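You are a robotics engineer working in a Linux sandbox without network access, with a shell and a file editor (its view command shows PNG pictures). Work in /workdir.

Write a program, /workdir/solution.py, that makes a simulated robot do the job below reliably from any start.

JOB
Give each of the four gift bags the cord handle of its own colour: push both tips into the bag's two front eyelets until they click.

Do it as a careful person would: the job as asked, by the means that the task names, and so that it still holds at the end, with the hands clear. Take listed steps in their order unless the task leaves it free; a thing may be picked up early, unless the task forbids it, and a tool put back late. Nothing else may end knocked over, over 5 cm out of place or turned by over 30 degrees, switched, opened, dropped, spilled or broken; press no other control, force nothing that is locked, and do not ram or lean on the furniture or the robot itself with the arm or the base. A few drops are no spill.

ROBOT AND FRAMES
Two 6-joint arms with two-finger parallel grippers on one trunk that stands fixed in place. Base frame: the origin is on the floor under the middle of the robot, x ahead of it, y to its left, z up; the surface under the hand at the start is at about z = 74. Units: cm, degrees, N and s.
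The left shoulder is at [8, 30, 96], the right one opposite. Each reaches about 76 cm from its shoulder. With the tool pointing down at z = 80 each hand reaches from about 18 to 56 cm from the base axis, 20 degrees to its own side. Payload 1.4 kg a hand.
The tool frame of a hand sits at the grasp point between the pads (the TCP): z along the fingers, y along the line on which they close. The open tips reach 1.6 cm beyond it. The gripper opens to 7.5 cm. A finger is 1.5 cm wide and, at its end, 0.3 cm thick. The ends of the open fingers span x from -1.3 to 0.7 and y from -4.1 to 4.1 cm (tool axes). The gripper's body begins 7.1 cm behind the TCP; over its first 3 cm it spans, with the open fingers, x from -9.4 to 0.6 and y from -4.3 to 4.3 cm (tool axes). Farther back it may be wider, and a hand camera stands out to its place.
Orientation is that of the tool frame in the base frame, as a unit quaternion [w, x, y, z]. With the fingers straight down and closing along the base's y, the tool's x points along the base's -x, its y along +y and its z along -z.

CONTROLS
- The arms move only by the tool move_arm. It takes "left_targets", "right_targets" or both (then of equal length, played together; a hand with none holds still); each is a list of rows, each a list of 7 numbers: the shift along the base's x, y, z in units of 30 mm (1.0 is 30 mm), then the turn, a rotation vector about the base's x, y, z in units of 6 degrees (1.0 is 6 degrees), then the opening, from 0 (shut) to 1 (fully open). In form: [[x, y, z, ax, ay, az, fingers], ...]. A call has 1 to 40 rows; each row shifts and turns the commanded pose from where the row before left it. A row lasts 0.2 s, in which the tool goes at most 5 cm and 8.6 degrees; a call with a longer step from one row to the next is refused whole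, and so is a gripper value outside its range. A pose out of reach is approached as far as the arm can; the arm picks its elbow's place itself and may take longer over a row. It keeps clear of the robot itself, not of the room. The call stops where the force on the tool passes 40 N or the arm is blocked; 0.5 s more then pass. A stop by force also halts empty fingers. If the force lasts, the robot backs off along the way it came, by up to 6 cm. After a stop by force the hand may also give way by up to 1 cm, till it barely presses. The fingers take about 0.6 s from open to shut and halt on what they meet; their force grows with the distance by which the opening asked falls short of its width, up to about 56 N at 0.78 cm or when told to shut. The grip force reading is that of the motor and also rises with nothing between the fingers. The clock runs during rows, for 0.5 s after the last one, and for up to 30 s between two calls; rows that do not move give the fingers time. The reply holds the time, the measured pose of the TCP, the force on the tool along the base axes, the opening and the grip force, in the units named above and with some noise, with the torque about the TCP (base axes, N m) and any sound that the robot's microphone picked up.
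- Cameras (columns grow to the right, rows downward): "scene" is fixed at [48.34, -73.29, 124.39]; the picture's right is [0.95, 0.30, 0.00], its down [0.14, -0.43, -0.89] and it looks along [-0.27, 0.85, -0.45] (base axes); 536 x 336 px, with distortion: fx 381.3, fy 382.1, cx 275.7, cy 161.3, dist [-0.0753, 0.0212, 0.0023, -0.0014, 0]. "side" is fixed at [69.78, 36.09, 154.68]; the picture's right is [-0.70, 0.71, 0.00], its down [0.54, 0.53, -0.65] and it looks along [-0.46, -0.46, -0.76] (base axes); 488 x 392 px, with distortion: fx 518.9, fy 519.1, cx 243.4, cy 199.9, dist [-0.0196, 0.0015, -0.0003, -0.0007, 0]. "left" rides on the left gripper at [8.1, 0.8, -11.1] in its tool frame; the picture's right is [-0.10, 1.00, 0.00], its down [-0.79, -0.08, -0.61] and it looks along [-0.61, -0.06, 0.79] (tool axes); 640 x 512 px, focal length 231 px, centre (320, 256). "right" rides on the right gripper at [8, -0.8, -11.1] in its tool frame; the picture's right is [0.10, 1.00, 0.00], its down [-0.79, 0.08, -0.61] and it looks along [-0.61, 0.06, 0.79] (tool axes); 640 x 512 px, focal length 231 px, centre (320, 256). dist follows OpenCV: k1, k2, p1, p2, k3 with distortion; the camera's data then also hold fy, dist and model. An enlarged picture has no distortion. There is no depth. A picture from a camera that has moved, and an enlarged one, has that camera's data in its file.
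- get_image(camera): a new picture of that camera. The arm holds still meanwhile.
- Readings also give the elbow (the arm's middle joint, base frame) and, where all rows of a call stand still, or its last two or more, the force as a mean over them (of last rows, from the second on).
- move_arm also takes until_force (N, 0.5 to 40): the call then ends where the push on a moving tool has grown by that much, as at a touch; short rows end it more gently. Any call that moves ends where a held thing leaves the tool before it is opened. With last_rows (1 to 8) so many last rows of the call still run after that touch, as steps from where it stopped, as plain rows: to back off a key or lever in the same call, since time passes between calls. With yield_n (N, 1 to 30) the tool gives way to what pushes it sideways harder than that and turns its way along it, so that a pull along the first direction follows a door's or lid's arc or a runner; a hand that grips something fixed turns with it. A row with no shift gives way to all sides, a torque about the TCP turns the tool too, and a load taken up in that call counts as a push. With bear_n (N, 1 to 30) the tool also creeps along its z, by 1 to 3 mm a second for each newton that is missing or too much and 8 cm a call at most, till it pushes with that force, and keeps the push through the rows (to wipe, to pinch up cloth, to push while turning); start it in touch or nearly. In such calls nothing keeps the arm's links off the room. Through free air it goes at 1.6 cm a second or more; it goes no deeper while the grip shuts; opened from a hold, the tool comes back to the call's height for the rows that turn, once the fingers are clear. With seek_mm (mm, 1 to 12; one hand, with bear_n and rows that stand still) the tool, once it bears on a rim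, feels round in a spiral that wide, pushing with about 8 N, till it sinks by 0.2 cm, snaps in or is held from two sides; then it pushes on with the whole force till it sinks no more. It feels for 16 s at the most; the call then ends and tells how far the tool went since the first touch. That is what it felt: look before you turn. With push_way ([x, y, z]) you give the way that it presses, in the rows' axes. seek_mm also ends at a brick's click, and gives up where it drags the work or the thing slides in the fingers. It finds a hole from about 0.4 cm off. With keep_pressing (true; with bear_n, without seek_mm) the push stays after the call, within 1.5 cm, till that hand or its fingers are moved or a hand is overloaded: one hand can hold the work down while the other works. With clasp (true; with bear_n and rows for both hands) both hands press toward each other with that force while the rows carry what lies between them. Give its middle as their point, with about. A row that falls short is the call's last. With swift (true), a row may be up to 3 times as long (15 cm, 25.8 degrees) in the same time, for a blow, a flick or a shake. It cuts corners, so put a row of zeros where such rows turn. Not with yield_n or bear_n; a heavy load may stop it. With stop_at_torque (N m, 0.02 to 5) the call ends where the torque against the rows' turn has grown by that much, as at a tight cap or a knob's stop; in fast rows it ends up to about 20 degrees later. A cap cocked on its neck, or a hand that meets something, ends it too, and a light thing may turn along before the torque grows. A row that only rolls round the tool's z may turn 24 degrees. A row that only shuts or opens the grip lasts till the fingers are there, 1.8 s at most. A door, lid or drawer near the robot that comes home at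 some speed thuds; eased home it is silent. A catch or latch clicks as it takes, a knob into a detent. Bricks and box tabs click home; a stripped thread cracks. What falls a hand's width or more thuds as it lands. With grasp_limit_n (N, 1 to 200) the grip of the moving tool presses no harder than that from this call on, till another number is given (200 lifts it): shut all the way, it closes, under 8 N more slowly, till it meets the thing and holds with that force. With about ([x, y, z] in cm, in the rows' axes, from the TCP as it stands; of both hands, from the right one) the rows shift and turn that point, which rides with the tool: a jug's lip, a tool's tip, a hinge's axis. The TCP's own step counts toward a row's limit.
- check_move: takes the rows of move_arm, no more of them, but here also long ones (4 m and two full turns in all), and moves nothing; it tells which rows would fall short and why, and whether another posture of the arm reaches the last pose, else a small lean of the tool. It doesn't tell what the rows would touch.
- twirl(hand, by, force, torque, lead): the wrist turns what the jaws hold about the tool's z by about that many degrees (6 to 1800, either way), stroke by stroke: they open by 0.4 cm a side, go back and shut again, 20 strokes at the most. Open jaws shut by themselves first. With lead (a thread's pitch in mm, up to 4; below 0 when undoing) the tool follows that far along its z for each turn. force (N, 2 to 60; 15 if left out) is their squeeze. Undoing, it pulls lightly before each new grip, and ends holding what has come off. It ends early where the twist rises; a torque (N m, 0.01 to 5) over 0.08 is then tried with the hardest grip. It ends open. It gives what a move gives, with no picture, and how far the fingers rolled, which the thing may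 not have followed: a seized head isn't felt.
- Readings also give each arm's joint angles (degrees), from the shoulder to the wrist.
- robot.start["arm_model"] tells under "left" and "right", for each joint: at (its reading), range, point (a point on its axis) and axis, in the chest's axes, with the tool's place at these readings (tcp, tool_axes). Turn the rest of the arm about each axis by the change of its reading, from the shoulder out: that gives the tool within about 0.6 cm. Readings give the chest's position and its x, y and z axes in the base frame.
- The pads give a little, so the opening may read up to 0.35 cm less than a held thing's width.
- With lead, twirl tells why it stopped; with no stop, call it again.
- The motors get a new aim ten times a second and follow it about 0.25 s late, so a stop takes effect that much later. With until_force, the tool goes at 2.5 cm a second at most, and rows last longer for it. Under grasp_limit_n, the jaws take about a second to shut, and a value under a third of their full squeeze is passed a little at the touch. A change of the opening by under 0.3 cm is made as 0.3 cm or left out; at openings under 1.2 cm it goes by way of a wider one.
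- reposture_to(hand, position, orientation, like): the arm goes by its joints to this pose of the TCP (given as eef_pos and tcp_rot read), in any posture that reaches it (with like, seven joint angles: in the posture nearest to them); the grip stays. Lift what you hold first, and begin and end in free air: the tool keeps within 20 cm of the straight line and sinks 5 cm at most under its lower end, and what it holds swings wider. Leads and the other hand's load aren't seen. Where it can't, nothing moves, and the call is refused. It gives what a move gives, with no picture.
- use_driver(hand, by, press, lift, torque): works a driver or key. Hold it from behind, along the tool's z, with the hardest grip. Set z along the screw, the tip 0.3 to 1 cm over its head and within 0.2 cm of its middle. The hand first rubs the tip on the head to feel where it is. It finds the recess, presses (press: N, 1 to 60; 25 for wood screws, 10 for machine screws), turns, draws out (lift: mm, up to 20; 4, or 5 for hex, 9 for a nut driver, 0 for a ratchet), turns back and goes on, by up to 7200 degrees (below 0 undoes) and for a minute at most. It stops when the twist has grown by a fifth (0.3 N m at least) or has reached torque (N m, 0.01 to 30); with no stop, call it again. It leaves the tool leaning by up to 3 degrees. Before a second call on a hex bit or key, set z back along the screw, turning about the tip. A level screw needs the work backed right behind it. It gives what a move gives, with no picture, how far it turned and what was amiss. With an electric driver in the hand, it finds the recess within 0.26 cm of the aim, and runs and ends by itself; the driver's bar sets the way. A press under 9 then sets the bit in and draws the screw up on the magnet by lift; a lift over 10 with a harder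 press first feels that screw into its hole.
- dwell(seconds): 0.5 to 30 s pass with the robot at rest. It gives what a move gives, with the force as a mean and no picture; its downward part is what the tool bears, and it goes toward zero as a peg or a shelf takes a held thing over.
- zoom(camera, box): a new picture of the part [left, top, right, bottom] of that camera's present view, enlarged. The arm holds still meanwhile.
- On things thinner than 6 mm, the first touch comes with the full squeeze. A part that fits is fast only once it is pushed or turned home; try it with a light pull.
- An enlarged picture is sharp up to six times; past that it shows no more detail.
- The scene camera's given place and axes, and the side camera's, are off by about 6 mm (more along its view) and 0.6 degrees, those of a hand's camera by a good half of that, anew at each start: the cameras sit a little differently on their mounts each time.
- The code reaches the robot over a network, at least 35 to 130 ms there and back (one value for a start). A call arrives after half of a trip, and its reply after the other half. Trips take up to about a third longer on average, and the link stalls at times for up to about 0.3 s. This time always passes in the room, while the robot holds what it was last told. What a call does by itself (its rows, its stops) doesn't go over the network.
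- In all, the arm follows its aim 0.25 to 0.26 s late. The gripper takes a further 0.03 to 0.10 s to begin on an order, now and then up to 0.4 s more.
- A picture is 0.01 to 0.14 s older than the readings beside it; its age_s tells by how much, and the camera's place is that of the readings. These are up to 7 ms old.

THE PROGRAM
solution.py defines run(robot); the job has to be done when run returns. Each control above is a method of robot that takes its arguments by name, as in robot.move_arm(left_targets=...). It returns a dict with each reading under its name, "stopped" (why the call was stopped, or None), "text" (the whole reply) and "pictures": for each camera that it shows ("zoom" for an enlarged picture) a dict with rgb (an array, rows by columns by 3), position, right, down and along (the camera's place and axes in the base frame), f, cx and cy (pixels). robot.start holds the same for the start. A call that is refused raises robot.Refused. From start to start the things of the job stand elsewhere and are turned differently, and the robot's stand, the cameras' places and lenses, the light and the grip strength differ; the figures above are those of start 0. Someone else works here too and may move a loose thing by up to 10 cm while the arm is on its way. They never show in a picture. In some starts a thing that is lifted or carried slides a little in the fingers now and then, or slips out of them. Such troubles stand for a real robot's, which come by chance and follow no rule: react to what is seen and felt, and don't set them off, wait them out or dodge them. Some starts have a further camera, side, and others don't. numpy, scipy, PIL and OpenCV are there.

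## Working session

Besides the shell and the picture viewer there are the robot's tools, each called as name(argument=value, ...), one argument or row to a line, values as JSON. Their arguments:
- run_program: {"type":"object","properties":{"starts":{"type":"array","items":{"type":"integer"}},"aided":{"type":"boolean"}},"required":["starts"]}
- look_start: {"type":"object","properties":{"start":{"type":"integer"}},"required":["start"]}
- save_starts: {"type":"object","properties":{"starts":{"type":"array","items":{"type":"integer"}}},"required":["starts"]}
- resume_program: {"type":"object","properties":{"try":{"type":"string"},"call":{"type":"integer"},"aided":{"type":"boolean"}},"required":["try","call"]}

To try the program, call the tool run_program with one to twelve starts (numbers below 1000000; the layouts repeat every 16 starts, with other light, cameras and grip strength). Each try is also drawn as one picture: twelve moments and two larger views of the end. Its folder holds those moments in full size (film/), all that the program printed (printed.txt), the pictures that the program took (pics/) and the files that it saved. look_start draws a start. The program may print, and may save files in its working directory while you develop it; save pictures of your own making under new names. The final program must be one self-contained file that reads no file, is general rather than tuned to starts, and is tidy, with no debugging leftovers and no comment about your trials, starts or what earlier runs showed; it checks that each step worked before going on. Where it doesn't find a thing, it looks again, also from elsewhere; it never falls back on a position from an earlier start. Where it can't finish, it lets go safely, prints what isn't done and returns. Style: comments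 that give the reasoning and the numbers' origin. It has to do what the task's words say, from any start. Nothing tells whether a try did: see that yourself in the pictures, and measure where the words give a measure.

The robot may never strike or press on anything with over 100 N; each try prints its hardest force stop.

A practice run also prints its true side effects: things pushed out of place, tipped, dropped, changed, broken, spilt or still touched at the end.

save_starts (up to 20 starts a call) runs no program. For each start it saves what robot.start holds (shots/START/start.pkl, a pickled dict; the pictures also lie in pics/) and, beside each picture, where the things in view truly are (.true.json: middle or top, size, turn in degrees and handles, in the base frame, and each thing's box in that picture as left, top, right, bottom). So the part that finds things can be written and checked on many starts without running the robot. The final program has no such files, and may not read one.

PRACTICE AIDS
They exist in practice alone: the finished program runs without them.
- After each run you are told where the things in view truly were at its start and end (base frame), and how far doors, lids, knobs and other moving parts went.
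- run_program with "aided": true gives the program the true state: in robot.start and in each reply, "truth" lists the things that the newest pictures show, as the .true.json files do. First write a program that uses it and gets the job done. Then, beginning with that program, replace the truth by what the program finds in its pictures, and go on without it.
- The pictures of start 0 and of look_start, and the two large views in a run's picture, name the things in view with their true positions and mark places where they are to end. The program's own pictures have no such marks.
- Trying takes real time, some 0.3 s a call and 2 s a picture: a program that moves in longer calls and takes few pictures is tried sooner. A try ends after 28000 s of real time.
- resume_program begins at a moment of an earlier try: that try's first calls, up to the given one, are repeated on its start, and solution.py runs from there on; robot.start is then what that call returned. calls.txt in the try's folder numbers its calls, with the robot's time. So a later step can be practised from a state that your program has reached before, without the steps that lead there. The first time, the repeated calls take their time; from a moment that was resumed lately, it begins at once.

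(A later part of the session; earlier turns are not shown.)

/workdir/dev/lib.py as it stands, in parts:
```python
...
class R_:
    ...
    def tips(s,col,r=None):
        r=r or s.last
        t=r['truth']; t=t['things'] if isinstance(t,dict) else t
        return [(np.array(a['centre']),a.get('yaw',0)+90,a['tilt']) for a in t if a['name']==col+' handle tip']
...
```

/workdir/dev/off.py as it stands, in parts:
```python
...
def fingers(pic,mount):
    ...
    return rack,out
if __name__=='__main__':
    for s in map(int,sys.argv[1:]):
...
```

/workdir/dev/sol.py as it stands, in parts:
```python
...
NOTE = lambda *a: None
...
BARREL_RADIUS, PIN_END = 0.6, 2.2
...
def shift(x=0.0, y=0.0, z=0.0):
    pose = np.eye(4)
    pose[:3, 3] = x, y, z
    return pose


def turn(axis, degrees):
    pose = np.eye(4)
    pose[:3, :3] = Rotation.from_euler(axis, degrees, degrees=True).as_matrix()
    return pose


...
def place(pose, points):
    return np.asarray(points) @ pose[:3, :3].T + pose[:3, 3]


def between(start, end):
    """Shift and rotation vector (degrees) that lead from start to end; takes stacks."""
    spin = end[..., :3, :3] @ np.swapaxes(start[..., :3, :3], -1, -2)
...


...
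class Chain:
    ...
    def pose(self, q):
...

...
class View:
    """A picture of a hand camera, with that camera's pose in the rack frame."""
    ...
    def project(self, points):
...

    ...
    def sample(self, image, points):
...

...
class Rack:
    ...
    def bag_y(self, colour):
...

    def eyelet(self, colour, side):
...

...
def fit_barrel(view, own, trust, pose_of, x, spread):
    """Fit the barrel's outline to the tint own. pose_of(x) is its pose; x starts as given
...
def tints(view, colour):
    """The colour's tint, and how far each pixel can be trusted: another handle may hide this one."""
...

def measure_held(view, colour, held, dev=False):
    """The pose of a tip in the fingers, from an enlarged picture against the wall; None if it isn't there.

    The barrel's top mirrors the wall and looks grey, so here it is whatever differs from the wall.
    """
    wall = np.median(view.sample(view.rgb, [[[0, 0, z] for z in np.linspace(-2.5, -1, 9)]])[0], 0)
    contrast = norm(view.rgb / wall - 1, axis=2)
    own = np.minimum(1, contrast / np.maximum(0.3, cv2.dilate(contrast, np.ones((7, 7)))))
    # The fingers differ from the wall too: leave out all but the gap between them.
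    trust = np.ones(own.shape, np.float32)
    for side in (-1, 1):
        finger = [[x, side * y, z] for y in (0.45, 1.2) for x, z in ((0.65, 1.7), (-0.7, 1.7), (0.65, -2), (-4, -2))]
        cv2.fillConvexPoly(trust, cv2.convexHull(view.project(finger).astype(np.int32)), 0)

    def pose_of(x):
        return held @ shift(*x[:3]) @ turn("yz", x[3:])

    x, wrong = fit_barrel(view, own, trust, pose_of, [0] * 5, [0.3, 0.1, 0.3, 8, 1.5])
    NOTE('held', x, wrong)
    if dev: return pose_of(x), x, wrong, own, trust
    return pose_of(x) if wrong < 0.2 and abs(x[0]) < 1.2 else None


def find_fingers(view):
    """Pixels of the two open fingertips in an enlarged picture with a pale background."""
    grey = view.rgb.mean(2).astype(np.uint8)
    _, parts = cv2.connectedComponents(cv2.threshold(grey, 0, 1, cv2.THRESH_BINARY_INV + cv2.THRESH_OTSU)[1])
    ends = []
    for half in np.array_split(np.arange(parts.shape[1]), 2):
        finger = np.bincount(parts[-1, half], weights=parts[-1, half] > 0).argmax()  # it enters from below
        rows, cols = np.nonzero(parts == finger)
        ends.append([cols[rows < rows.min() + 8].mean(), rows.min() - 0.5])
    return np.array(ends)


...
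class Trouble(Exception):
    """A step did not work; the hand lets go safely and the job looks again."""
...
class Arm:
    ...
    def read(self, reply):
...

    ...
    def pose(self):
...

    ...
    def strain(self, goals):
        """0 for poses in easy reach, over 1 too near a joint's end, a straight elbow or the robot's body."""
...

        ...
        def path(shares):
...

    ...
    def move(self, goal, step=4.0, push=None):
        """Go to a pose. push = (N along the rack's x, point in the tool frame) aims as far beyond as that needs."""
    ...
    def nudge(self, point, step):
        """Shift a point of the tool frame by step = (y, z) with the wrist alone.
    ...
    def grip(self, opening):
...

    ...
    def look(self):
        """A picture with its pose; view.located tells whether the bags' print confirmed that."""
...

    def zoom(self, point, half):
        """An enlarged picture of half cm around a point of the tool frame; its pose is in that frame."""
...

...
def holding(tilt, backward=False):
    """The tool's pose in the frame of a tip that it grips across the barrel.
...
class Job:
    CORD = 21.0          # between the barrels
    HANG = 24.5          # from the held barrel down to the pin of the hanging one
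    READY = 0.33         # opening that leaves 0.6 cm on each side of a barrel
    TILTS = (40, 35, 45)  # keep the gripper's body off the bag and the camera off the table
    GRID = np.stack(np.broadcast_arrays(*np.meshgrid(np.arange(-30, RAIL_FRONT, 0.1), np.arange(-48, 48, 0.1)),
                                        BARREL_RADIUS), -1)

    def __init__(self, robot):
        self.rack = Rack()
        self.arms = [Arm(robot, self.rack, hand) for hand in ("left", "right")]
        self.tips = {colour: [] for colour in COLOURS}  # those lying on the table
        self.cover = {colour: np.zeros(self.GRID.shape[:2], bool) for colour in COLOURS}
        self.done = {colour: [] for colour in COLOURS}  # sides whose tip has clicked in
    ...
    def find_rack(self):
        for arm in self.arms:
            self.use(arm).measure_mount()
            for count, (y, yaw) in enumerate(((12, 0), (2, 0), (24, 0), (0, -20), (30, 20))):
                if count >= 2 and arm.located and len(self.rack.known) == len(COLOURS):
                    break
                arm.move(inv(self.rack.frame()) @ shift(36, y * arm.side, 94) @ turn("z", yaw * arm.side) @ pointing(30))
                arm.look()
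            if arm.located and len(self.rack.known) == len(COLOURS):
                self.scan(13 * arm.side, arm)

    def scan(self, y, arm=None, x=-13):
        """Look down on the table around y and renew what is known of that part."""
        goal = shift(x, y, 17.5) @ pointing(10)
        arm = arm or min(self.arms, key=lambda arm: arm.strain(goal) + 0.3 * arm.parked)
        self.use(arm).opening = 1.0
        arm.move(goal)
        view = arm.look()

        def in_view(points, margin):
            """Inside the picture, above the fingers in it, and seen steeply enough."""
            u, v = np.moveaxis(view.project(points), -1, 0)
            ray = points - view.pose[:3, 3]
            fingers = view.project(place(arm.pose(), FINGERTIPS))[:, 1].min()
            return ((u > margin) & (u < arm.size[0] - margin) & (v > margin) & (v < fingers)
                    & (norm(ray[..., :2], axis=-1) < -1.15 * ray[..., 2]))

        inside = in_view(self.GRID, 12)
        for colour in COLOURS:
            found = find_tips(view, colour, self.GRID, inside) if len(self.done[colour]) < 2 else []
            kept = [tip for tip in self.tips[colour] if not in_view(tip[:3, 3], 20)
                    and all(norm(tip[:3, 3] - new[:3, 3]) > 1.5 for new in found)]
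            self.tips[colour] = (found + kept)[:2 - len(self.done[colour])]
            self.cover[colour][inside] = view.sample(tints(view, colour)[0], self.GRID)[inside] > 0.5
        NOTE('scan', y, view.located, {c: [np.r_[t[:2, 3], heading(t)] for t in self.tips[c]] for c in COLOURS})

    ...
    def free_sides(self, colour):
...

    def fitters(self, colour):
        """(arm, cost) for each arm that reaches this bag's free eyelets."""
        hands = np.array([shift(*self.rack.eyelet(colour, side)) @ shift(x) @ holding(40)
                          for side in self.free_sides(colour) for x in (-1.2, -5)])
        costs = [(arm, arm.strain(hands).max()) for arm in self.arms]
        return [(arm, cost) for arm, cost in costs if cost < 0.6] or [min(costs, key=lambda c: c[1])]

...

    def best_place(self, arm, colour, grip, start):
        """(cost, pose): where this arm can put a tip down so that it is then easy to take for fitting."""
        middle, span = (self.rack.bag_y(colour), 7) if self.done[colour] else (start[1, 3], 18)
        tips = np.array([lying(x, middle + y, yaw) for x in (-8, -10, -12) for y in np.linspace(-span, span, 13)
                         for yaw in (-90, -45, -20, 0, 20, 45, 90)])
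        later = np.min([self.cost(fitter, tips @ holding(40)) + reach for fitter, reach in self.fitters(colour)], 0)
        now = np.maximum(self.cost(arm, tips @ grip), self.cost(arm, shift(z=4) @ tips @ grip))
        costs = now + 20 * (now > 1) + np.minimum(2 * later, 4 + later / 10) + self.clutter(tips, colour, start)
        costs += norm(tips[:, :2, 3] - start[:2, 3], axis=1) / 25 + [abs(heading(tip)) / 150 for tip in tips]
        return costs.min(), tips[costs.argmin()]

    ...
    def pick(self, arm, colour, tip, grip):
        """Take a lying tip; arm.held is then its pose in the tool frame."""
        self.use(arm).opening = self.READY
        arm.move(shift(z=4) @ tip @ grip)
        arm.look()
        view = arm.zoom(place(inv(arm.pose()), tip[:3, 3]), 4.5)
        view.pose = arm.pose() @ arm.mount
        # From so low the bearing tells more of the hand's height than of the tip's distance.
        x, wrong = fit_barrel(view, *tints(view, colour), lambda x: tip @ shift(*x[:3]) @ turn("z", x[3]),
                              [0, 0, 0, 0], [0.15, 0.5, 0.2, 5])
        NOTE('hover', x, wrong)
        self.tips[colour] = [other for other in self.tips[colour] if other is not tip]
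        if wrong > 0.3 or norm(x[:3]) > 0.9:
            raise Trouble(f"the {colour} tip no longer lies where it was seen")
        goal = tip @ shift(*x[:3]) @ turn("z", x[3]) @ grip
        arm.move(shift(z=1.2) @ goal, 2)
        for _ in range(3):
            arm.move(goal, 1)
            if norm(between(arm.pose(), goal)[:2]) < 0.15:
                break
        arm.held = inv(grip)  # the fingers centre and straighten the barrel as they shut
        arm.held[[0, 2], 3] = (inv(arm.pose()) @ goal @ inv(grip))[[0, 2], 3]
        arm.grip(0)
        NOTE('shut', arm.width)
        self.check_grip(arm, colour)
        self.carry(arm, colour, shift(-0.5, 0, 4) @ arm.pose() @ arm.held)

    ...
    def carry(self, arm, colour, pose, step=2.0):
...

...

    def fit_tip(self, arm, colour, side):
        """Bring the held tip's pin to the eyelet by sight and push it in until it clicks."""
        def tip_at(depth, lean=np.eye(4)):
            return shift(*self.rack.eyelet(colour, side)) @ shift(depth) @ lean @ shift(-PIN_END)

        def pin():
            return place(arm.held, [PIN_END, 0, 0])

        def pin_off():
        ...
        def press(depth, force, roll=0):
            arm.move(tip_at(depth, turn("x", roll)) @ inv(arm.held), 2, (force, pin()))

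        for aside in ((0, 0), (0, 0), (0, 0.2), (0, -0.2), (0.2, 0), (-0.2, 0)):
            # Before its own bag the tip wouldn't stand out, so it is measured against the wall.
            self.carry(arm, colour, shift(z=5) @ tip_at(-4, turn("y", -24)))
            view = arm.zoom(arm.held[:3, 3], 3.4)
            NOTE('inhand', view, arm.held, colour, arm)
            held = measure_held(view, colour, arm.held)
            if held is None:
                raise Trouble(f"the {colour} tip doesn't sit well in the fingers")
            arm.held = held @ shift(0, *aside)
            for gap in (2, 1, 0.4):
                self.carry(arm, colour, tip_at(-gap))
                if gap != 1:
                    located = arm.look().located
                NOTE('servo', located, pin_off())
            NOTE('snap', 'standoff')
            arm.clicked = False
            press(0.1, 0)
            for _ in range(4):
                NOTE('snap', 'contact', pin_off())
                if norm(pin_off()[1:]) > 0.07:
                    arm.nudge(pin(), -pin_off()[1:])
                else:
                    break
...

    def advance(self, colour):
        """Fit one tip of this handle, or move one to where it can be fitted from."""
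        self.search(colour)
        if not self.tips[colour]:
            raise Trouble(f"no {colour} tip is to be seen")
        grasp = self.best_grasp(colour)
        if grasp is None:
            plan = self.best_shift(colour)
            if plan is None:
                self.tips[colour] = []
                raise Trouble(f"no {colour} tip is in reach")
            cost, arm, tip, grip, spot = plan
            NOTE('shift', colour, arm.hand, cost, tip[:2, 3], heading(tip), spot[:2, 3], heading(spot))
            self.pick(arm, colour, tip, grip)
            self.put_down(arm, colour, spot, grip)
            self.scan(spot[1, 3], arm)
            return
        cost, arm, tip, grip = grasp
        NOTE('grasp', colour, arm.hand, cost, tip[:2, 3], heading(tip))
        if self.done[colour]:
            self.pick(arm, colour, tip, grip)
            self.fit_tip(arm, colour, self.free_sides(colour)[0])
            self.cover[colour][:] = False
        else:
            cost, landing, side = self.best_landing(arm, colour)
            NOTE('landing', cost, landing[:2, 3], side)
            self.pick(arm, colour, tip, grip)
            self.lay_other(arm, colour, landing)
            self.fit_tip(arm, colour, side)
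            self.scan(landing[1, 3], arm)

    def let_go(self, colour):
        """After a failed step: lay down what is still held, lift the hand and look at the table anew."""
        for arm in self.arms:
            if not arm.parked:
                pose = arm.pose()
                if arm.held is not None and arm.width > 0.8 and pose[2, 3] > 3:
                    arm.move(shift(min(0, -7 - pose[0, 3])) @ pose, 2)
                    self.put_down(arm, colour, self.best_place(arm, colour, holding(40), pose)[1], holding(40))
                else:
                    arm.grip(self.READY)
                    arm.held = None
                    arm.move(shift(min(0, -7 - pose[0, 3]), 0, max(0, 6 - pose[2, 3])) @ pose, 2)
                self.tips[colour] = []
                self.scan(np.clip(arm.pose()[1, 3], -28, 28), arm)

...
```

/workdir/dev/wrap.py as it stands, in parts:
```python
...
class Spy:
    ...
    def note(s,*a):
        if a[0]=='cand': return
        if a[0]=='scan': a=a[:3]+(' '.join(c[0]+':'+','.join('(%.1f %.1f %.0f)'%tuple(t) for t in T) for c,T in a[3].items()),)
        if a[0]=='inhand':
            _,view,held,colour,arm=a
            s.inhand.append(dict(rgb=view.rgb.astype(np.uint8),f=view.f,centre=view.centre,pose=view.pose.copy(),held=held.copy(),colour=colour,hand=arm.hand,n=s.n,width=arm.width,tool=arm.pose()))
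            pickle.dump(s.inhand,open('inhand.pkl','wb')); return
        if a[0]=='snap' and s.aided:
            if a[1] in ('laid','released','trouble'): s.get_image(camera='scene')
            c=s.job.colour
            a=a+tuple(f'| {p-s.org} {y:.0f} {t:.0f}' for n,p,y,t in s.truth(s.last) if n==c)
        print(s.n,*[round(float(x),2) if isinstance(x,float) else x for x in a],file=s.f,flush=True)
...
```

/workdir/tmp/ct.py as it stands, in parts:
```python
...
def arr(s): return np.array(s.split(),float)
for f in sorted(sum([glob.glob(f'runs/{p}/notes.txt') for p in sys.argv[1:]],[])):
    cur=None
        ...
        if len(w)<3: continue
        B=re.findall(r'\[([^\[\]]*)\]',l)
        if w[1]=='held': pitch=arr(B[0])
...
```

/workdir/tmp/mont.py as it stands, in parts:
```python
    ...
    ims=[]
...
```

```bash
cd /workdir; python3 - <<'E'
s=open('dev/sol.py').read()
a=s.index("def measure_held"); b=s.index("def find_fingers")
s=s[:a]+'''def measure_held(view, held):
    """The pose of a tip in the fingers, from an enlarged picture against the wall; None if it isn't there.

    Seen from behind, the barrel shows the ring where its cone begins, whose size gives
    the distance, and the top of its front rim, which gives the pitch.
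    """
    light = cv2.GaussianBlur(np.log(view.rgb + 10), (0, 0), 1.2)
    wall = np.median(view.sample(light, [[[0, 0, z] for z in np.linspace(-2.5, -1, 9)]])[0], 0)
    top, flank = np.arange(-35, 36, 5), np.arange(110, 156, 5)  # between the fingers; beside the cord

    def edge(poses, x, angles, outline):
        """From 0 to 1 for each pose: how well a step in colour runs along this arc."""
        a = np.radians(angles)
        inner, outer = (view.sample(light, np.swapaxes(poses @ [x + 0 * a, r * np.sin(a), r * np.cos(a), 1 + 0 * a], 1, 2)[..., :3])
                        for r in (0.565, 0.615))
        step = norm(outer - inner, axis=-1)
        if outline:
            step = np.maximum(0, norm(inner - wall, axis=-1) - norm(outer - wall, axis=-1)) / (1 + norm(outer - wall, axis=-1)) ** 2
        return (step / (step + 0.3)).mean(1)

    def ring(poses):
        return (edge(poses, 0, top, False) + edge(poses, 0, np.r_[flank, -flank], True)) / 2

    def rim(poses):
        return edge(poses, 1.95, top, True)

    back = held @ shift(-0.75)
    ray = place(inv(back), view.pose[:3, 3])
    for span in (1, 0.15):
        slides = np.tile(np.eye(4), (41 * 121, 1, 1))
        far, high = np.mgrid[-1:1:41j, -0.6:0.6:121j].reshape(2, -1)
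        slides[:, :3, 3] = np.outer(far * span ** 0.5, ray / norm(ray)) + np.outer(high * span, [0, 0, 1])
        for score, moves in ((ring, slides), (ring, [shift(y=y) for y in np.linspace(-0.1, 0.1, 21)]),
                             (rim, [turn("y", a) for a in np.linspace(-20, 20, 161) * span])):
            back = (back @ moves)[score(back @ moves).argmax()]
    NOTE('held', between(np.eye(4), inv(held) @ back @ shift(0.75)), float(ring(back[None])[0]), float(rim(back[None])[0]))
    return back @ shift(0.75) if min(ring(back[None]), rim(back[None])) > 0.2 else None


'''+s[b:]
s=s.replace("measure_held(view, colour, arm.held)","measure_held(view, arm.held)")
open('dev/sol.py','w').write(s)
E
cat > tmp/inh.py <<'E'
import sys,pickle,glob,re
sys.path.insert(0,'dev')
import numpy as np,cv2,sol
from sol import *
np.set_printoptions(precision=2,suppress=True,linewidth=200)
def arr(s): return np.array(s.split(),float)
def load(pats):
    out=[]
    for p in pats:
        for f in sorted(glob.glob(f'runs/{p}/inhand.pkl')):
            L=open(f.replace('inhand.pkl','notes.txt')).read().split('\n')
            for d in pickle.load(open(f,'rb')):
                v=View.__new__(View); v.rgb=d['rgb'].astype(np.float32); v.f=d['f']; v.centre=d['centre']; v.pose=d['pose']; d['view']=v; d['f']=f.split('/')[1]; out.append(d)
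                d['true']=None
                i=[k for k,l in enumerate(L) if l.startswith(f"{d['n']} held")][0]; x=arr(re.findall(r'\[([^\[\]]*)\]',L[i])[0])
                if len(x)==5: fit=d['held']@shift(*x[:3])@turn('yz',x[3:])
                else:
                    m=shift(*x[:3]); m[:3,:3]=Rotation.from_rotvec(x[3:],degrees=True).as_matrix(); fit=d['held']@m
                for l in L[i+1:]:
                    B=re.findall(r'\[([^\[\]]*)\]',l)
                    if ' held ' in l or 'trouble' in l: break
                    if ' servo ' in l: so=arr(B[0])
                    if 'standoff' in l and B:
                        T=[(arr(a),float(b)) for a,b in re.findall(r'\[([^\[\]]*)\] \S+ (\S+)',l)]
                        c,t=[(c,t) for c,t in T if c[2]>9 and c[0]<-1.2][0]
                        eye=min([b+e for b in (-18.9,-6.3,6.3,18.9) for e in (-2.5,2.5)],key=lambda y:abs(y-c[1]))
                        a=np.radians(t-90); tp=c+1.7*np.array([np.cos(a),0,np.sin(a)])-[-0.05,eye,11.3]
                        d['true']=place(fit,np.array([PIN_END,0,0])+tp-so); d['tpitch']=90-t; d['fit']=fit; break
    return out
if __name__=='__main__':
    ims=[]; E=[]; N=[]
    for d in load(sys.argv[1:]):
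        v=d['view']; held=d['held']; notes=[]; sol.NOTE=lambda *a: notes.append(a)
        new=sol.measure_held(v,held); n=notes[0]
        msg=''
        if new is not None and d['true'] is not None:
            e=np.array([PIN_END,0,0])-place(inv(new),d['true']); e0=np.array([PIN_END,0,0])-place(inv(held),d['true'])
            pe=between(np.eye(4),inv(d['fit']@turn('y',d['tpitch']))@new)[4]
            E.append(np.r_[e,pe]); N.append(e0); msg=f'err {e} {pe:.0f} nominal {e0}'
        print(d['f'][-2:],d['n'],d['hand'][0],d['colour'][0],n[1][[0,1,2,4]],'%.2f %.2f'%n[2:],msg)
        im=d['rgb'].copy()
        if new is not None:
            for x in (1.2,-0.75):
                h=(v.project(place(new,[[x,0.59*np.cos(a),0.59*np.sin(a)] for a in np.arange(0,6.3,0.2)]))*16).astype(np.int32)
                for p in h: cv2.circle(im,tuple(map(int,p)),16,(255,255,255) if x>0 else (255,0,255),-1,cv2.LINE_AA,4)
        c=v.project(held[:3,3]).astype(int); sl=(slice(c[1]-100,c[1]+100),slice(c[0]-80,c[0]+80))
        ims.append(im[sl])
    if E: print('fit',np.mean(E,0),np.std(E,0),'nominal',np.median(N,0),np.std(N,0))
    while len(ims)%9: ims.append(0*ims[0])
    cv2.imwrite('tmp/m.png',np.vstack([np.hstack(ims[i:i+9]) for i in range(0,len(ims),9)])[...,::-1])
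E
time python3 tmp/inh.py '018*' | sed 's/  */ /g; s/\[ /\[/g'
```

```text
t0 34 r g [0.11 0.01 -0.07 -0.47] 0.69 0.72 err [-0.08 0.1 0.04] -1 nominal [-0.2 0.1 0.09]
t0 69 r g [0.24 0.02 -0.07 -1.24] 0.66 0.70 err [-0.06 0.09 0.03] -1 nominal [-0.3 0.07 0.05]
t0 87 r g [0.22 0.01 -0.04 -0.39] 0.67 0.67 err [-0. 0.02 -0. ] -1 nominal [-0.22 0.01 0.02]
t0 117 r b [0.08 0.02 -0.07 -0.75] 0.66 0.74 
t0 141 l y [0. -0.02 -0.04 -0.51] 0.64 0.66 err [-0.13 -0.06 0.06] -0 nominal [-0.13 -0.04 0.08]
t0 174 l y [0.2 -0.02 -0.16 -0.64] 0.67 0.62 err [-0.12 -0.02 0.03] -0 nominal [-0.32 0. 0.16]
t0 208 l r [-0.3 0. 0.01 -3.94] 0.63 0.76 err [-0.35 -0.2 0.37] -4 nominal [-0.07 -0.2 0.18]
t0 223 l r [-0.58 0.07 0.31 -6.44] 0.19 0.21 
t0 245 l r [-0.37 -0.01 0.06 -0.21] 0.71 0.72 err [-0.21 -0. 0.02] -0 nominal [0.16 0.01 -0.05]
t0 276 l r [-0.05 -0.01 -0.04 -0.64] 0.67 0.69 err [-0.16 0.07 0.09] -1 nominal [-0.11 0.07 0.1 ]
t1 33 r b [-0.14 0. -0.03 -0.39] 0.72 0.69 err [-0.22 0. 0.1 ] -0 nominal [-0.08 -0. 0.12]
t1 60 r b [-0.07 -0.01 0.02 -0.29] 0.73 0.67 err [-0.22 -0.01 0.08] -1 nominal [-0.15 -0. 0.04]
t1 96 r g [-0.2 -0.01 -0.01 -0.27] 0.72 0.71 err [-0.25 0.01 0.08] -1 nominal [-0.05 0.02 0.09]
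t1 126 r g [0.15 0.01 -0.09 -1. ] 0.65 0.70 err [-0.05 0.11 0.02] -1 nominal [-0.21 0.1 0.07]
t1 144 r g [-0.45 -0.09 0.24 0.7 ] 0.47 0.68 err [-0.89 -0.15 0.26] 1 nominal [-0.44 -0.06 0.05]
t1 177 r y [0.04 -0.01 -0.03 0.03] 0.72 0.60 err [-0.2 0.05 0.13] -0 nominal [-0.23 0.06 0.16]
t1 195 r y [0.74 -0.09 -0.28 8.64] 0.48 0.39 
t1 220 l r [0.18 -0.01 -0.05 -0.68] 0.76 0.65 err [-0.13 -0.02 0.07] -1 nominal [-0.31 -0.01 0.08]
t1 249 l r [0.04 -0.01 -0.03 -1.34] 0.67 0.66 err [-0.15 -0.12 0.01] -1 nominal [-0.19 -0.11 -0.01]
t1 278 l y [0.13 -0.02 -0.14 -0.4 ] 0.68 0.58 err [-0.07 -0.02 0.08] -1 nominal [-0.2 -0. 0.21]
t1 309 l y [-0.05 -0.01 -0.12 -0.61] 0.71 0.60 err [-0.1 0.11 -0.03] -0 nominal [-0.05 0.12 0.06]
t1 339 l y [-0.43 -0.12 0.51 16.64] 0.48 0.43 
t1 358 l y [0.23 -0.01 -0.13 -0.6 ] 0.64 0.58 
t2 32 r g [0.15 0.01 -0.01 -0.73] 0.71 0.67 err [-0.15 -0.02 0.03] -1 nominal [-0.3 -0.02 0.01]
t2 62 r g [-0.11 0. -0.03 -0.88] 0.71 0.69 err [-0.08 -0.11 0.07] -0 nominal [0.03 -0.11 0.06]
t2 77 r g [0.51 0.15 -0.07 8.5 ] 0.49 0.32 err [0.47 0.13 -0.14] -1 nominal [-0.04 -0.02 0.19]
t2 110 r b [-0.04 0.02 -0.08 -0.64] 0.71 0.65 err [-0.1 -0.03 0.02] 1 nominal [-0.07 -0.05 0.08]
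t2 127 r b [-0.7 0.1 0.69 16.25] 0.38 0.58 
t2 152 l y [0. -0.02 0.03 -0.49] 0.70 0.58 err [-0.09 0.01 0.01] -0 nominal [-0.09 0.03 -0.04]
t2 194 l y [0.15 -0.03 -0.07 -0.32] 0.65 0.58 err [-0.01 -0.14 0.02] 0 nominal [-0.17 -0.11 0.08]
t2 208 l y [-0.87 0.21 0.84 17.64] 0.39 0.27 
t2 227 l y [0.04 -0.02 -0.03 -0.6 ] 0.67 0.58 err [-0.16 -0.13 0.05] -1 nominal [-0.2 -0.11 0.05]
t2 274 l y [0.23 -0.02 -0.03 -0.89] 0.68 0.58 err [0.02 -0.15 0.07] -0 nominal [-0.21 -0.13 0.07]
t2 289 l y [-0.61 0.14 0.71 18.84] 0.42 0.41 
t2 313 l r [0.36 -0.01 -0.07 -0.75] 0.74 0.69 err [-0.06 0.03 0.03] -1 nominal [-0.42 0.05 0.07]
t2 328 l r [0.31 -0. -0.08 0.05] 0.75 0.70 err [-0.07 0.03 0.03] -1 nominal [-0.38 0.04 0.11]
t2 357 l r [0.02 -0.02 -0.02 -1.51] 0.74 0.67 err [-0.02 0.04 0.01] -1 nominal [-0.04 0.06 -0.03]
t2 394 l r [0.07 -0.02 -0.08 -2.21] 0.78 0.66 err [-0.03 0.08 0.04] -1 nominal [-0.1 0.1 0.03]
t2 424 l r [-1.13 -0.07 0.91 12.29] 0.42 0.01 
t2 443 l r [0.05 -0.02 0. -1.05] 0.74 0.66 err [-0.05 -0.01 0.07] -0 nominal [-0.1 0.01 0.02]
t2 485 l b [0.01 -0.02 -0.06 0.46] 0.76 0.69 err [-0.09 -0.05 0.06] -0 nominal [-0.09 -0.03 0.14]
t2 520 l b [0.03 -0.02 -0.03 1.06] 0.70 0.66 err [-0.05 -0.05 0. ] -0 nominal [-0.07 -0.03 0.08]
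t2 566 r b [-0.2 0.01 0.05 0.03] 0.69 0.68 err [-0.07 0.09 0. ] -0 nominal [0.13 0.08 -0.05]
t3 34 r b [-0.08 0.02 -0.07 -0.54] 0.68 0.64 err [-0.11 0.08 0.01] 0 nominal [-0.03 0.06 0.05]
t3 76 r b [-0.21 0.02 -0.09 -0.42] 0.69 0.67 err [-0.12 0. 0.04] -1 nominal [0.09 -0.01 0.12]
t3 115 r g [0.07 0.01 -0.02 -0.15] 0.72 0.68 err [-0.09 -0.03 -0. ] -0 nominal [-0.16 -0.05 0.01]
t3 144 r g [0.14 0.02 -0.11 -1.55] 0.70 0.67 err [0.1 0.14 -0.06] -0 nominal [-0.05 0.12 -0.01]
t3 162 r g [-0.8 -0.13 0.48 5.51] 0.44 0.70 err [-1.24 -0.09 0.28] 2 nominal [-0.4 0.04 0.13]
t3 195 r y [-0.09 0.01 0.05 0.19] 0.68 0.56 
fit [-0.14 -0.01 0.05 -0.49] [0.25 0.08 0.09 0.78] nominal [-0.13 0. 0.07] [0.14 0.07 0.06]
real	0m3.642s
user	0m3.268s
sys	0m0.607s
```

View /workdir/tmp/m.png

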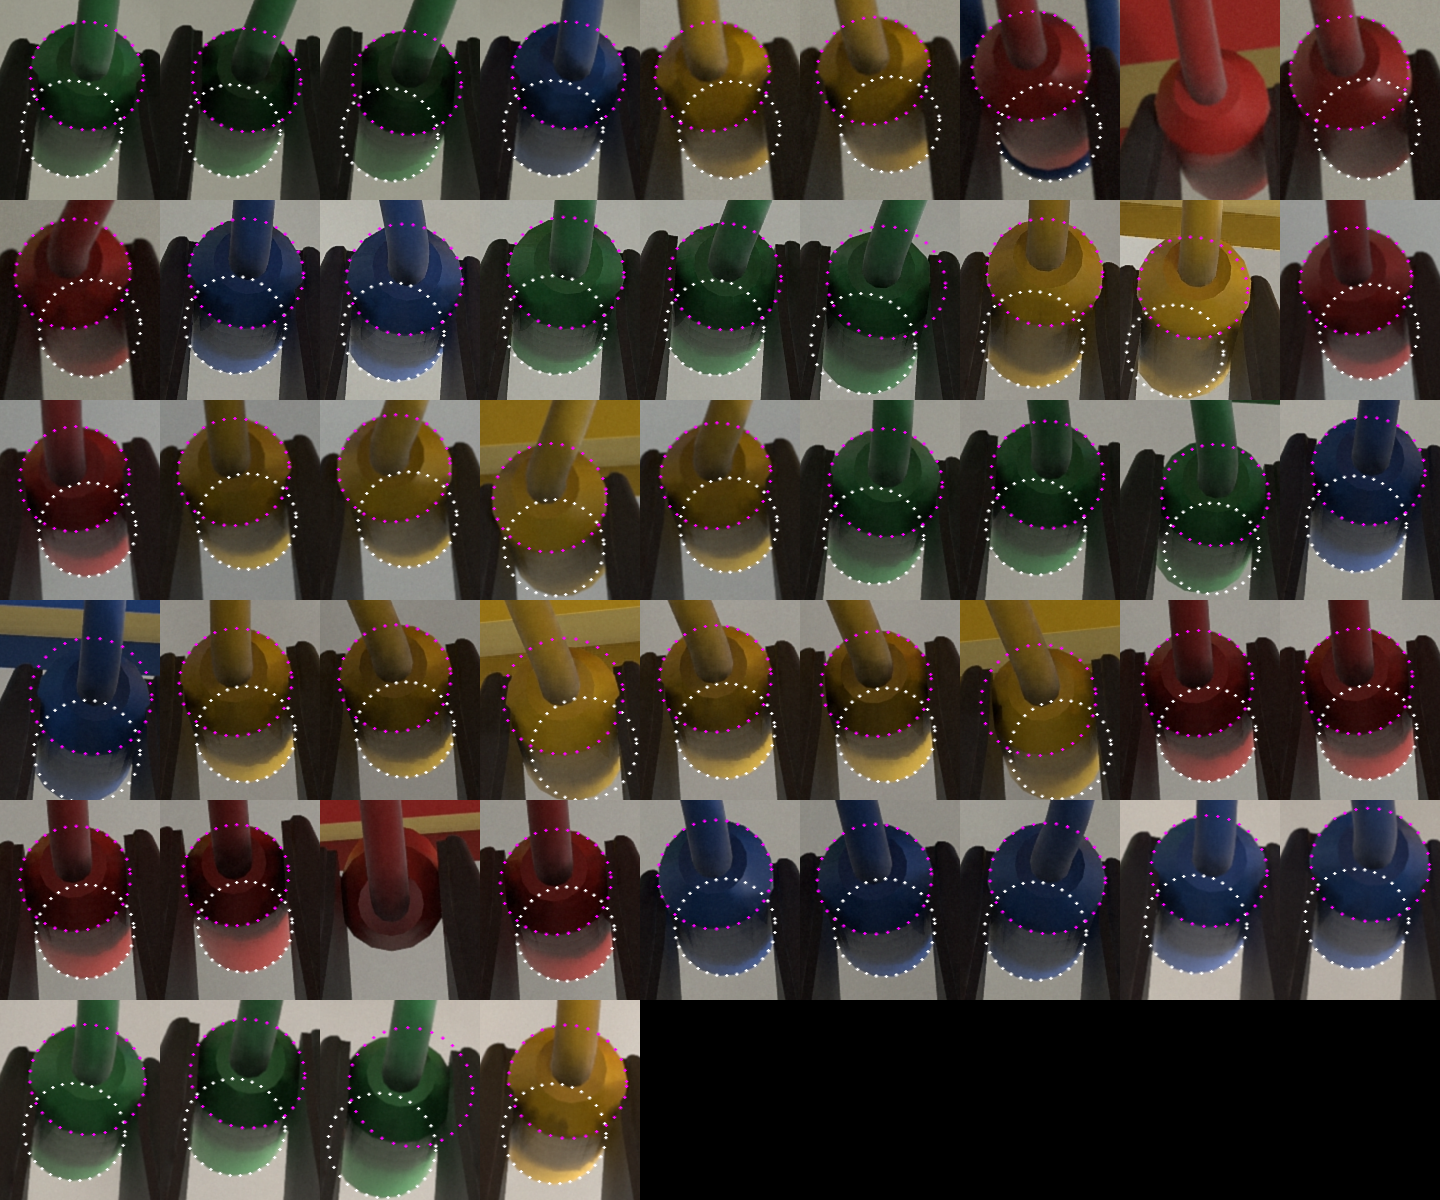

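```bash
cd /workdir; python3 - <<'E'
s=open('dev/sol.py').read()
s=s.replace("for r in (0.565, 0.615))","for r in (0.57, 0.62))")
s=s.replace("""    for span in (1, 0.15):
        slides""","""    for span in (1, 0.15, 0.15):
        slides""")
s=s.replace("""(rim, [turn("y", a) for a in np.linspace(-20, 20, 161) * span])):""","""(rim, [turn("y", a) for a in np.linspace(-20, 20, 161) * span]),
                             (rim, [turn("z", a) for a in np.linspace(-4, 4, 33)])):""")
s=s.replace("min(ring(back[None]), rim(back[None])) > 0.2 else None","ring(back[None]) > 0.55 and rim(back[None]) > 0.45 else None")
open('dev/sol.py','w').write(s)
E
sed -i 's/n\[1\]\[\[0,1,2,4\]\]/n[1][[0,1,2,4,5]]/' tmp/inh.py; python3 tmp/inh.py '018*' | sed 's/  */ /g; s/\[ /\[/g' | sed 's/nominal \[[^]]*\]$//' | grep -E "err|fit"
```

```text
t0 34 r g [0.17 0.01 -0.09 -0.57 -0.5 ] 0.69 0.73 err [-0.03 0.08 0.02] -1 
t0 69 r g [0.37 0.02 -0.11 -1.42 -0.5 ] 0.66 0.70 err [0.07 0.08 -0.01] -1 
t0 87 r g [0.33 0.03 -0.08 -0.54 1. ] 0.66 0.70 err [0.11 0.08 -0.03] -1 
t0 141 l y [0.12 -0.03 -0.07 -0.7 0.25] 0.64 0.65 err [-0.02 -0.05 0.03] -1 
t0 174 l y [0.3 -0.02 -0.19 -0.81 0.75] 0.67 0.63 err [-0.02 0.01 0. ] -1 
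t0 208 l r [-0.15 0.01 -0.04 -4.39 1.25] 0.62 0.80 err [-0.21 -0.14 0.33] -4 
t0 245 l r [-0.26 -0.02 0.02 -0.27 0. ] 0.70 0.72 err [-0.1 -0.01 -0.01] -0 
t0 276 l r [0.06 -0.01 -0.07 -0.78 0. ] 0.67 0.69 err [-0.05 0.06 0.06] -1 
t1 33 r b [-0.07 0.01 -0.05 -0.43 0. ] 0.72 0.69 err [-0.14 0. 0.08] -0 
t1 60 r b [0.06 0. -0.02 -0.42 0.75] 0.73 0.68 err [-0.09 0.03 0.04] -1 
t1 96 r g [-0.08 0. -0.05 -0.35 0.5 ] 0.72 0.72 err [-0.14 0.04 0.05] -1 
t1 126 r g [0.28 0.01 -0.12 -1.14 -0.25] 0.65 0.70 err [0.07 0.1 -0.01] -1 
t1 177 r y [0.14 -0. -0.07 -0.1 0.25] 0.72 0.61 err [-0.09 0.07 0.09] -0 
t1 220 l r [0.3 -0.02 -0.08 -0.75 0. ] 0.76 0.65 err [-0.02 -0.03 0.03] -1 
t1 249 l r [0.19 -0.02 -0.08 -1.6 -0.25] 0.67 0.66 err [0. -0.15 -0.02] -1 
t1 278 l y [0.24 -0.02 -0.17 -0.57 0. ] 0.68 0.58 err [0.04 -0.03 0.06] -1 
t1 309 l y [0.05 -0.02 -0.15 -0.65 -0.25] 0.71 0.60 err [-0. 0.1 -0.06] -0 
t2 32 r g [0.3 0.01 -0.05 -0.99 0. ] 0.71 0.67 err [0. -0.02 -0.01] -1 
t2 62 r g [0.01 0.01 -0.07 -1.05 0. ] 0.70 0.69 err [0.04 -0.1 0.03] -1 
t2 110 r b [0.11 0.02 -0.13 -0.86 -0.5 ] 0.71 0.66 err [0.05 -0.05 -0.02] 0 
t2 152 l y [0.12 -0.02 -0.01 -0.67 0.25] 0.70 0.58 err [0.03 0.02 -0.02] -0 
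t2 194 l y [0.28 -0.02 -0.11 -0.54 0.5 ] 0.65 0.59 err [0.11 -0.12 -0.01] -0 
t2 227 l y [0.16 -0.02 -0.07 -0.81 0.5 ] 0.67 0.59 err [-0.04 -0.11 0.02] -1 
t2 274 l y [0.35 -0.02 -0.06 -1.04 0.5 ] 0.68 0.58 err [0.14 -0.13 0.04] -0 
t2 313 l r [0.48 -0.02 -0.11 -0.9 0. ] 0.74 0.69 err [0.05 0.03 -0. ] -1 
t2 328 l r [0.44 -0.01 -0.12 -0.12 -0.25] 0.75 0.70 err [0.06 0.02 -0. ] -1 
t2 357 l r [0.15 -0.02 -0.06 -1.81 0.25] 0.74 0.67 err [0.11 0.05 -0.02] -1 
t2 394 l r [0.16 -0.03 -0.11 -2.26 0. ] 0.78 0.66 err [0.07 0.08 0.01] -1 
t2 443 l r [0.19 -0.02 -0.04 -1.3 0.25] 0.74 0.66 err [0.09 -0. 0.03] -0 
t2 485 l b [0.13 -0.02 -0.1 0.25 0.5 ] 0.76 0.70 err [0.04 -0.03 0.02] -1 
t2 520 l b [0.14 -0.02 -0.07 0.87 0.5 ] 0.70 0.67 err [0.07 -0.03 -0.02] -1 
t2 566 r b [-0.09 0.01 0.02 -0.09 -0.25] 0.69 0.68 err [0.04 0.08 -0.03] -0 
t3 34 r b [0.01 0.01 -0.1 -0.61 -0.5 ] 0.68 0.64 err [-0.02 0.06 -0.02] -0 
t3 76 r b [-0.11 0.02 -0.13 -0.56 -0.5 ] 0.69 0.67 err [-0.02 -0.02 0.02] -1 
t3 115 r g [0.14 0.01 -0.05 -0.18 -0.25] 0.72 0.69 err [-0.02 -0.04 -0.03] -1 
t3 144 r g [0.24 0.02 -0.14 -1.66 -0.5 ] 0.70 0.68 err [0.19 0.12 -0.09] -0 
fit [0.01 0. 0.02 -0.75] [0.08 0.07 0.06 0.69] nominal [-0.12 0. 0.07] [0.13 0.08 0.06]
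```

```bash
cd /workdir; cat > tmp/zooms.py <<'E'
import sys,glob,json,re
import numpy as np
from PIL import Image
# list zoom pictures that are hover zooms (follow a hand picture directly)
out=[]
for p in sys.argv[1:]:
    F=sorted(glob.glob(f'runs/{p}/pics/*.png'))
    for a,b in zip(F,F[1:]):
        if b.endswith('zoom.png') and a.endswith(('left.png','right.png')) and int(b.split('/')[-1][:3])-int(a.split('/')[-1][:3])==1: out.append(b)
print(' '.join(out))
E
python3 tmp/mont.py tmp/m.png 5 0.45 $(python3 tmp/zooms.py 018_start0 018_start1); ls runs/018_start0/pics | wc -l
```

```text
174
```

View /workdir/tmp/m.png

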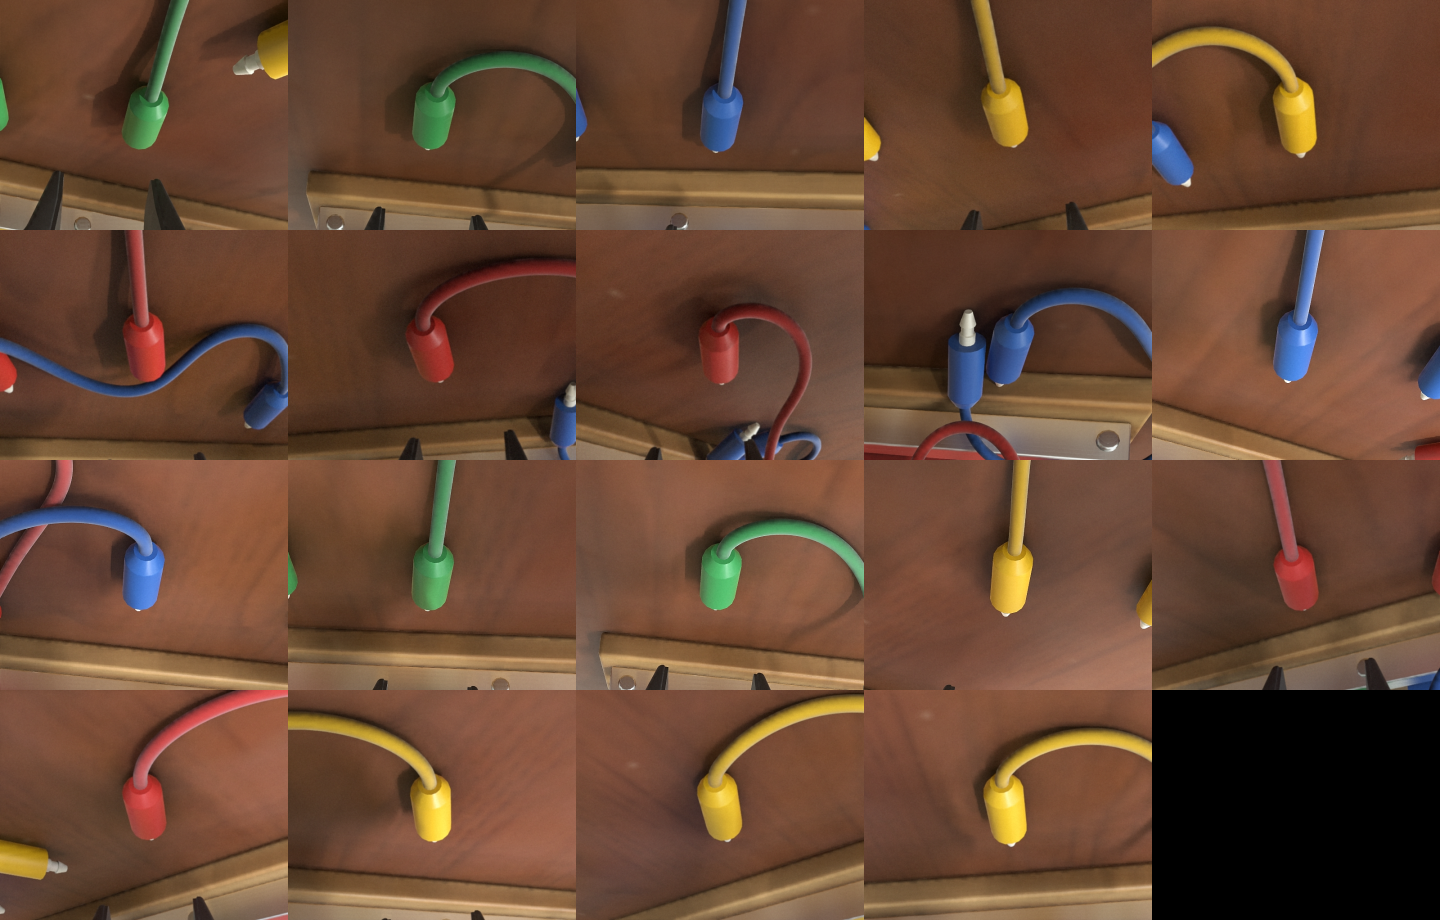

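```bash
cd /workdir; python3 - <<'E'
s=open('dev/sol.py').read()
a=s.index("        # From so low the bearing"); b=s.index("        arm.move(shift(z=1.2) @ goal, 2)")
s=s[:a]+'''        # The distance is better known from above, so only the bearing is corrected here.
        across = np.cross([0, 1, 0], place(inv(tip), view.pose[:3, 3]))

        def seen(x):
            return tip @ shift(*(x[0] * across / norm(across))) @ shift(y=x[1]) @ turn("z", x[2])

        x, wrong = fit_barrel(view, *tints(view, colour), seen, [0, 0, 0], [0.3, 0.5, 5])
        NOTE('hover', x, wrong)
        self.tips[colour] = [other for other in self.tips[colour] if other is not tip]
        if wrong > 0.25 or norm(x[:2]) > 0.9:
            raise Trouble(f"the {colour} tip no longer lies where it was seen")
        goal = seen(x) @ grip
'''+s[b:]
a=s.index("    def fit_tip(self"); b=s.index("    def advance(self")
s=s[:a]+'''    def tip_at(self, colour, side, depth):
        """The pose of a tip whose pin is that deep in an eyelet."""
        return shift(*self.rack.eyelet(colour, side)) @ shift(depth - PIN_END)

    def inspect(self, arm, colour, side):
        """Measure how the tip sits in the fingers. Before its own bag it wouldn't stand out, so it looks up at the wall."""
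        self.carry(arm, colour, self.tip_at(colour, side, 0) @ self.SHOWN)
        view = arm.zoom(arm.held[:3, 3], 3.4)
        NOTE('inhand', view, arm.held, colour, arm)
        held = measure_held(view, arm.held)
        if held is None or not 28 < np.degrees(np.arcsin(held[2, 0])) < 55:
            raise Trouble(f"the {colour} tip doesn't sit well in the fingers")
        arm.held = held

    def insert(self, arm, colour, side, aside):
        """One go at the eyelet, aimed aside = (y, z) of its middle; True if the tip clicked in."""
        pin = place(arm.held, [PIN_END, 0, 0])

        def off():
            return place(arm.pose(), pin) - self.rack.eyelet(colour, side) - [0, *aside]

        def press(depth, force, roll=0):
            goal = shift(0, *aside) @ self.tip_at(colour, side, depth) @ turn("x", roll)
            arm.move(goal @ inv(arm.held), 2, (force, pin))
            NOTE('snap', 'push', force, off(), arm.clicked)

        for gap in (1.1, 0.4):
            self.carry(arm, colour, shift(0, *aside) @ self.tip_at(colour, side, -gap))
        arm.look()
        NOTE('servo', off())
        NOTE('snap', 'standoff')
        arm.clicked = False
        press(0.2, 0)
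        for _ in range(3):  # the hole takes the pin's point from about 0.12 cm off
            NOTE('snap', 'contact', off())
            if norm(off()[1:]) > 0.08:
                arm.nudge(pin, -off()[1:])
        if norm(off()[1:]) < 0.2:
            press(0.5, 4)
            press(0.8, 10)
            arm.look()  # under load the readings run ahead of the hand
            NOTE('snap', 'seen', off(), arm.clicked)
            if off()[0] > 0.22 or arm.clicked:
                # The barb sticks half way in; rolling the tip to and fro eases it through.
                force = 10
                for count in range(20):
                    if not arm.clicked:
                        force = min(20, 12 + count // 2 * 2)
                        press(1, force, 8 * (-1) ** count)
                press(1, force)
                press(1, 2)
        if not arm.clicked:
            press(-0.6, 0)
        return arm.clicked

    def fit_tip(self, arm, colour, side):
        """Push the held tip into this eyelet and let go of it."""
        for count, aside in enumerate([(0, 0)] * 4 + [(0, 0.12), (0, -0.12), (0.12, 0), (-0.12, 0)]):
            if count % 2 == 0:
                self.inspect(arm, colour, side)
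            self.carry(arm, colour, self.tip_at(colour, side, -2))
            if count % 2 == 0:
                arm.look()
            if self.insert(arm, colour, side, aside):
                self.done[colour].append(side)
                arm.grip(self.READY)
                arm.held = None
                arm.move(shift(-4, 0, 4) @ arm.pose(), 2)
                NOTE('snap', 'released')
                return
            self.carry(arm, colour, self.tip_at(colour, side, -2))
        raise Trouble(f"the {colour} tip didn't click")

'''+s[b:]
s=s.replace('''            self.carry(arm, colour, self.tip_at(colour, side, -2))
            if count % 2 == 0:
                arm.look()
''','''                self.carry(arm, colour, self.tip_at(colour, side, -2))
                arm.look()
''')
s=s.replace('''    GRID = np.stack(np.broadcast''','''    SHOWN = shift(-3.8, 0, 4.2) @ turn("y", -24)  # from there the camera sees the tip over the bags
    GRID = np.stack(np.broadcast''')
s=s.replace('''        hands = np.array([shift(*self.rack.eyelet(colour, side)) @ shift(x) @ holding(40)
                          for side in self.free_sides(colour) for x in (-1.2, -5)])
''','''        hands = np.array([self.tip_at(colour, side, 0) @ pose @ holding(40)
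                          for side in self.free_sides(colour) for pose in (shift(1), self.SHOWN)])
''')
s=s.replace('''    def best_place(self, arm, colour, grip, start):
        """(cost, pose): where this arm can put a tip down so that it is then easy to take for fitting."""
        middle, span = (self.rack.bag_y(colour), 7) if self.done[colour] else (start[1, 3], 18)
''','''    def best_place(self, arm, colour, grip, start):
        """(cost, pose): where this arm can put a tip down so that it is then easy to take for fitting."""
        tied = self.done[colour] or arm.held is not None and abs(start[1, 3] - self.rack.bag_y(colour)) < 9
        middle, span = (self.rack.bag_y(colour), 7) if tied else (start[1, 3], 18)
''')
s=s.replace('''                self.scan(np.clip(arm.pose()[1, 3], -28, 28), arm)''','''                self.scan(np.clip(arm.pose()[1, 3], -28, 28))''')
s=s.replace('''    def scan(self, y, arm=None, x=-13):''','''    def scan(self, y, x=-13):''')
s=s.replace('''        arm = arm or min(self.arms, key=lambda arm: arm.strain(goal) + 0.3 * arm.parked)''','''        arm = min(self.arms, key=lambda arm: arm.strain(goal) + 0.3 * arm.parked)''')
s=s.replace("self.scan(13 * arm.side, arm)","self.scan(13 * arm.side)").replace("self.scan(spot[1, 3], arm)","self.scan(spot[1, 3])").replace("self.scan(landing[1, 3], arm)","self.scan(landing[1, 3])")
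open('dev/sol.py','w').write(s)
E
python3 - <<'E'
import sys; sys.path.insert(0,'/workdir/dev')
from sol import *
print(np.degrees(np.arcsin(inv(holding(40))[2,0])))
E
```

```text
40.00000000000002
```

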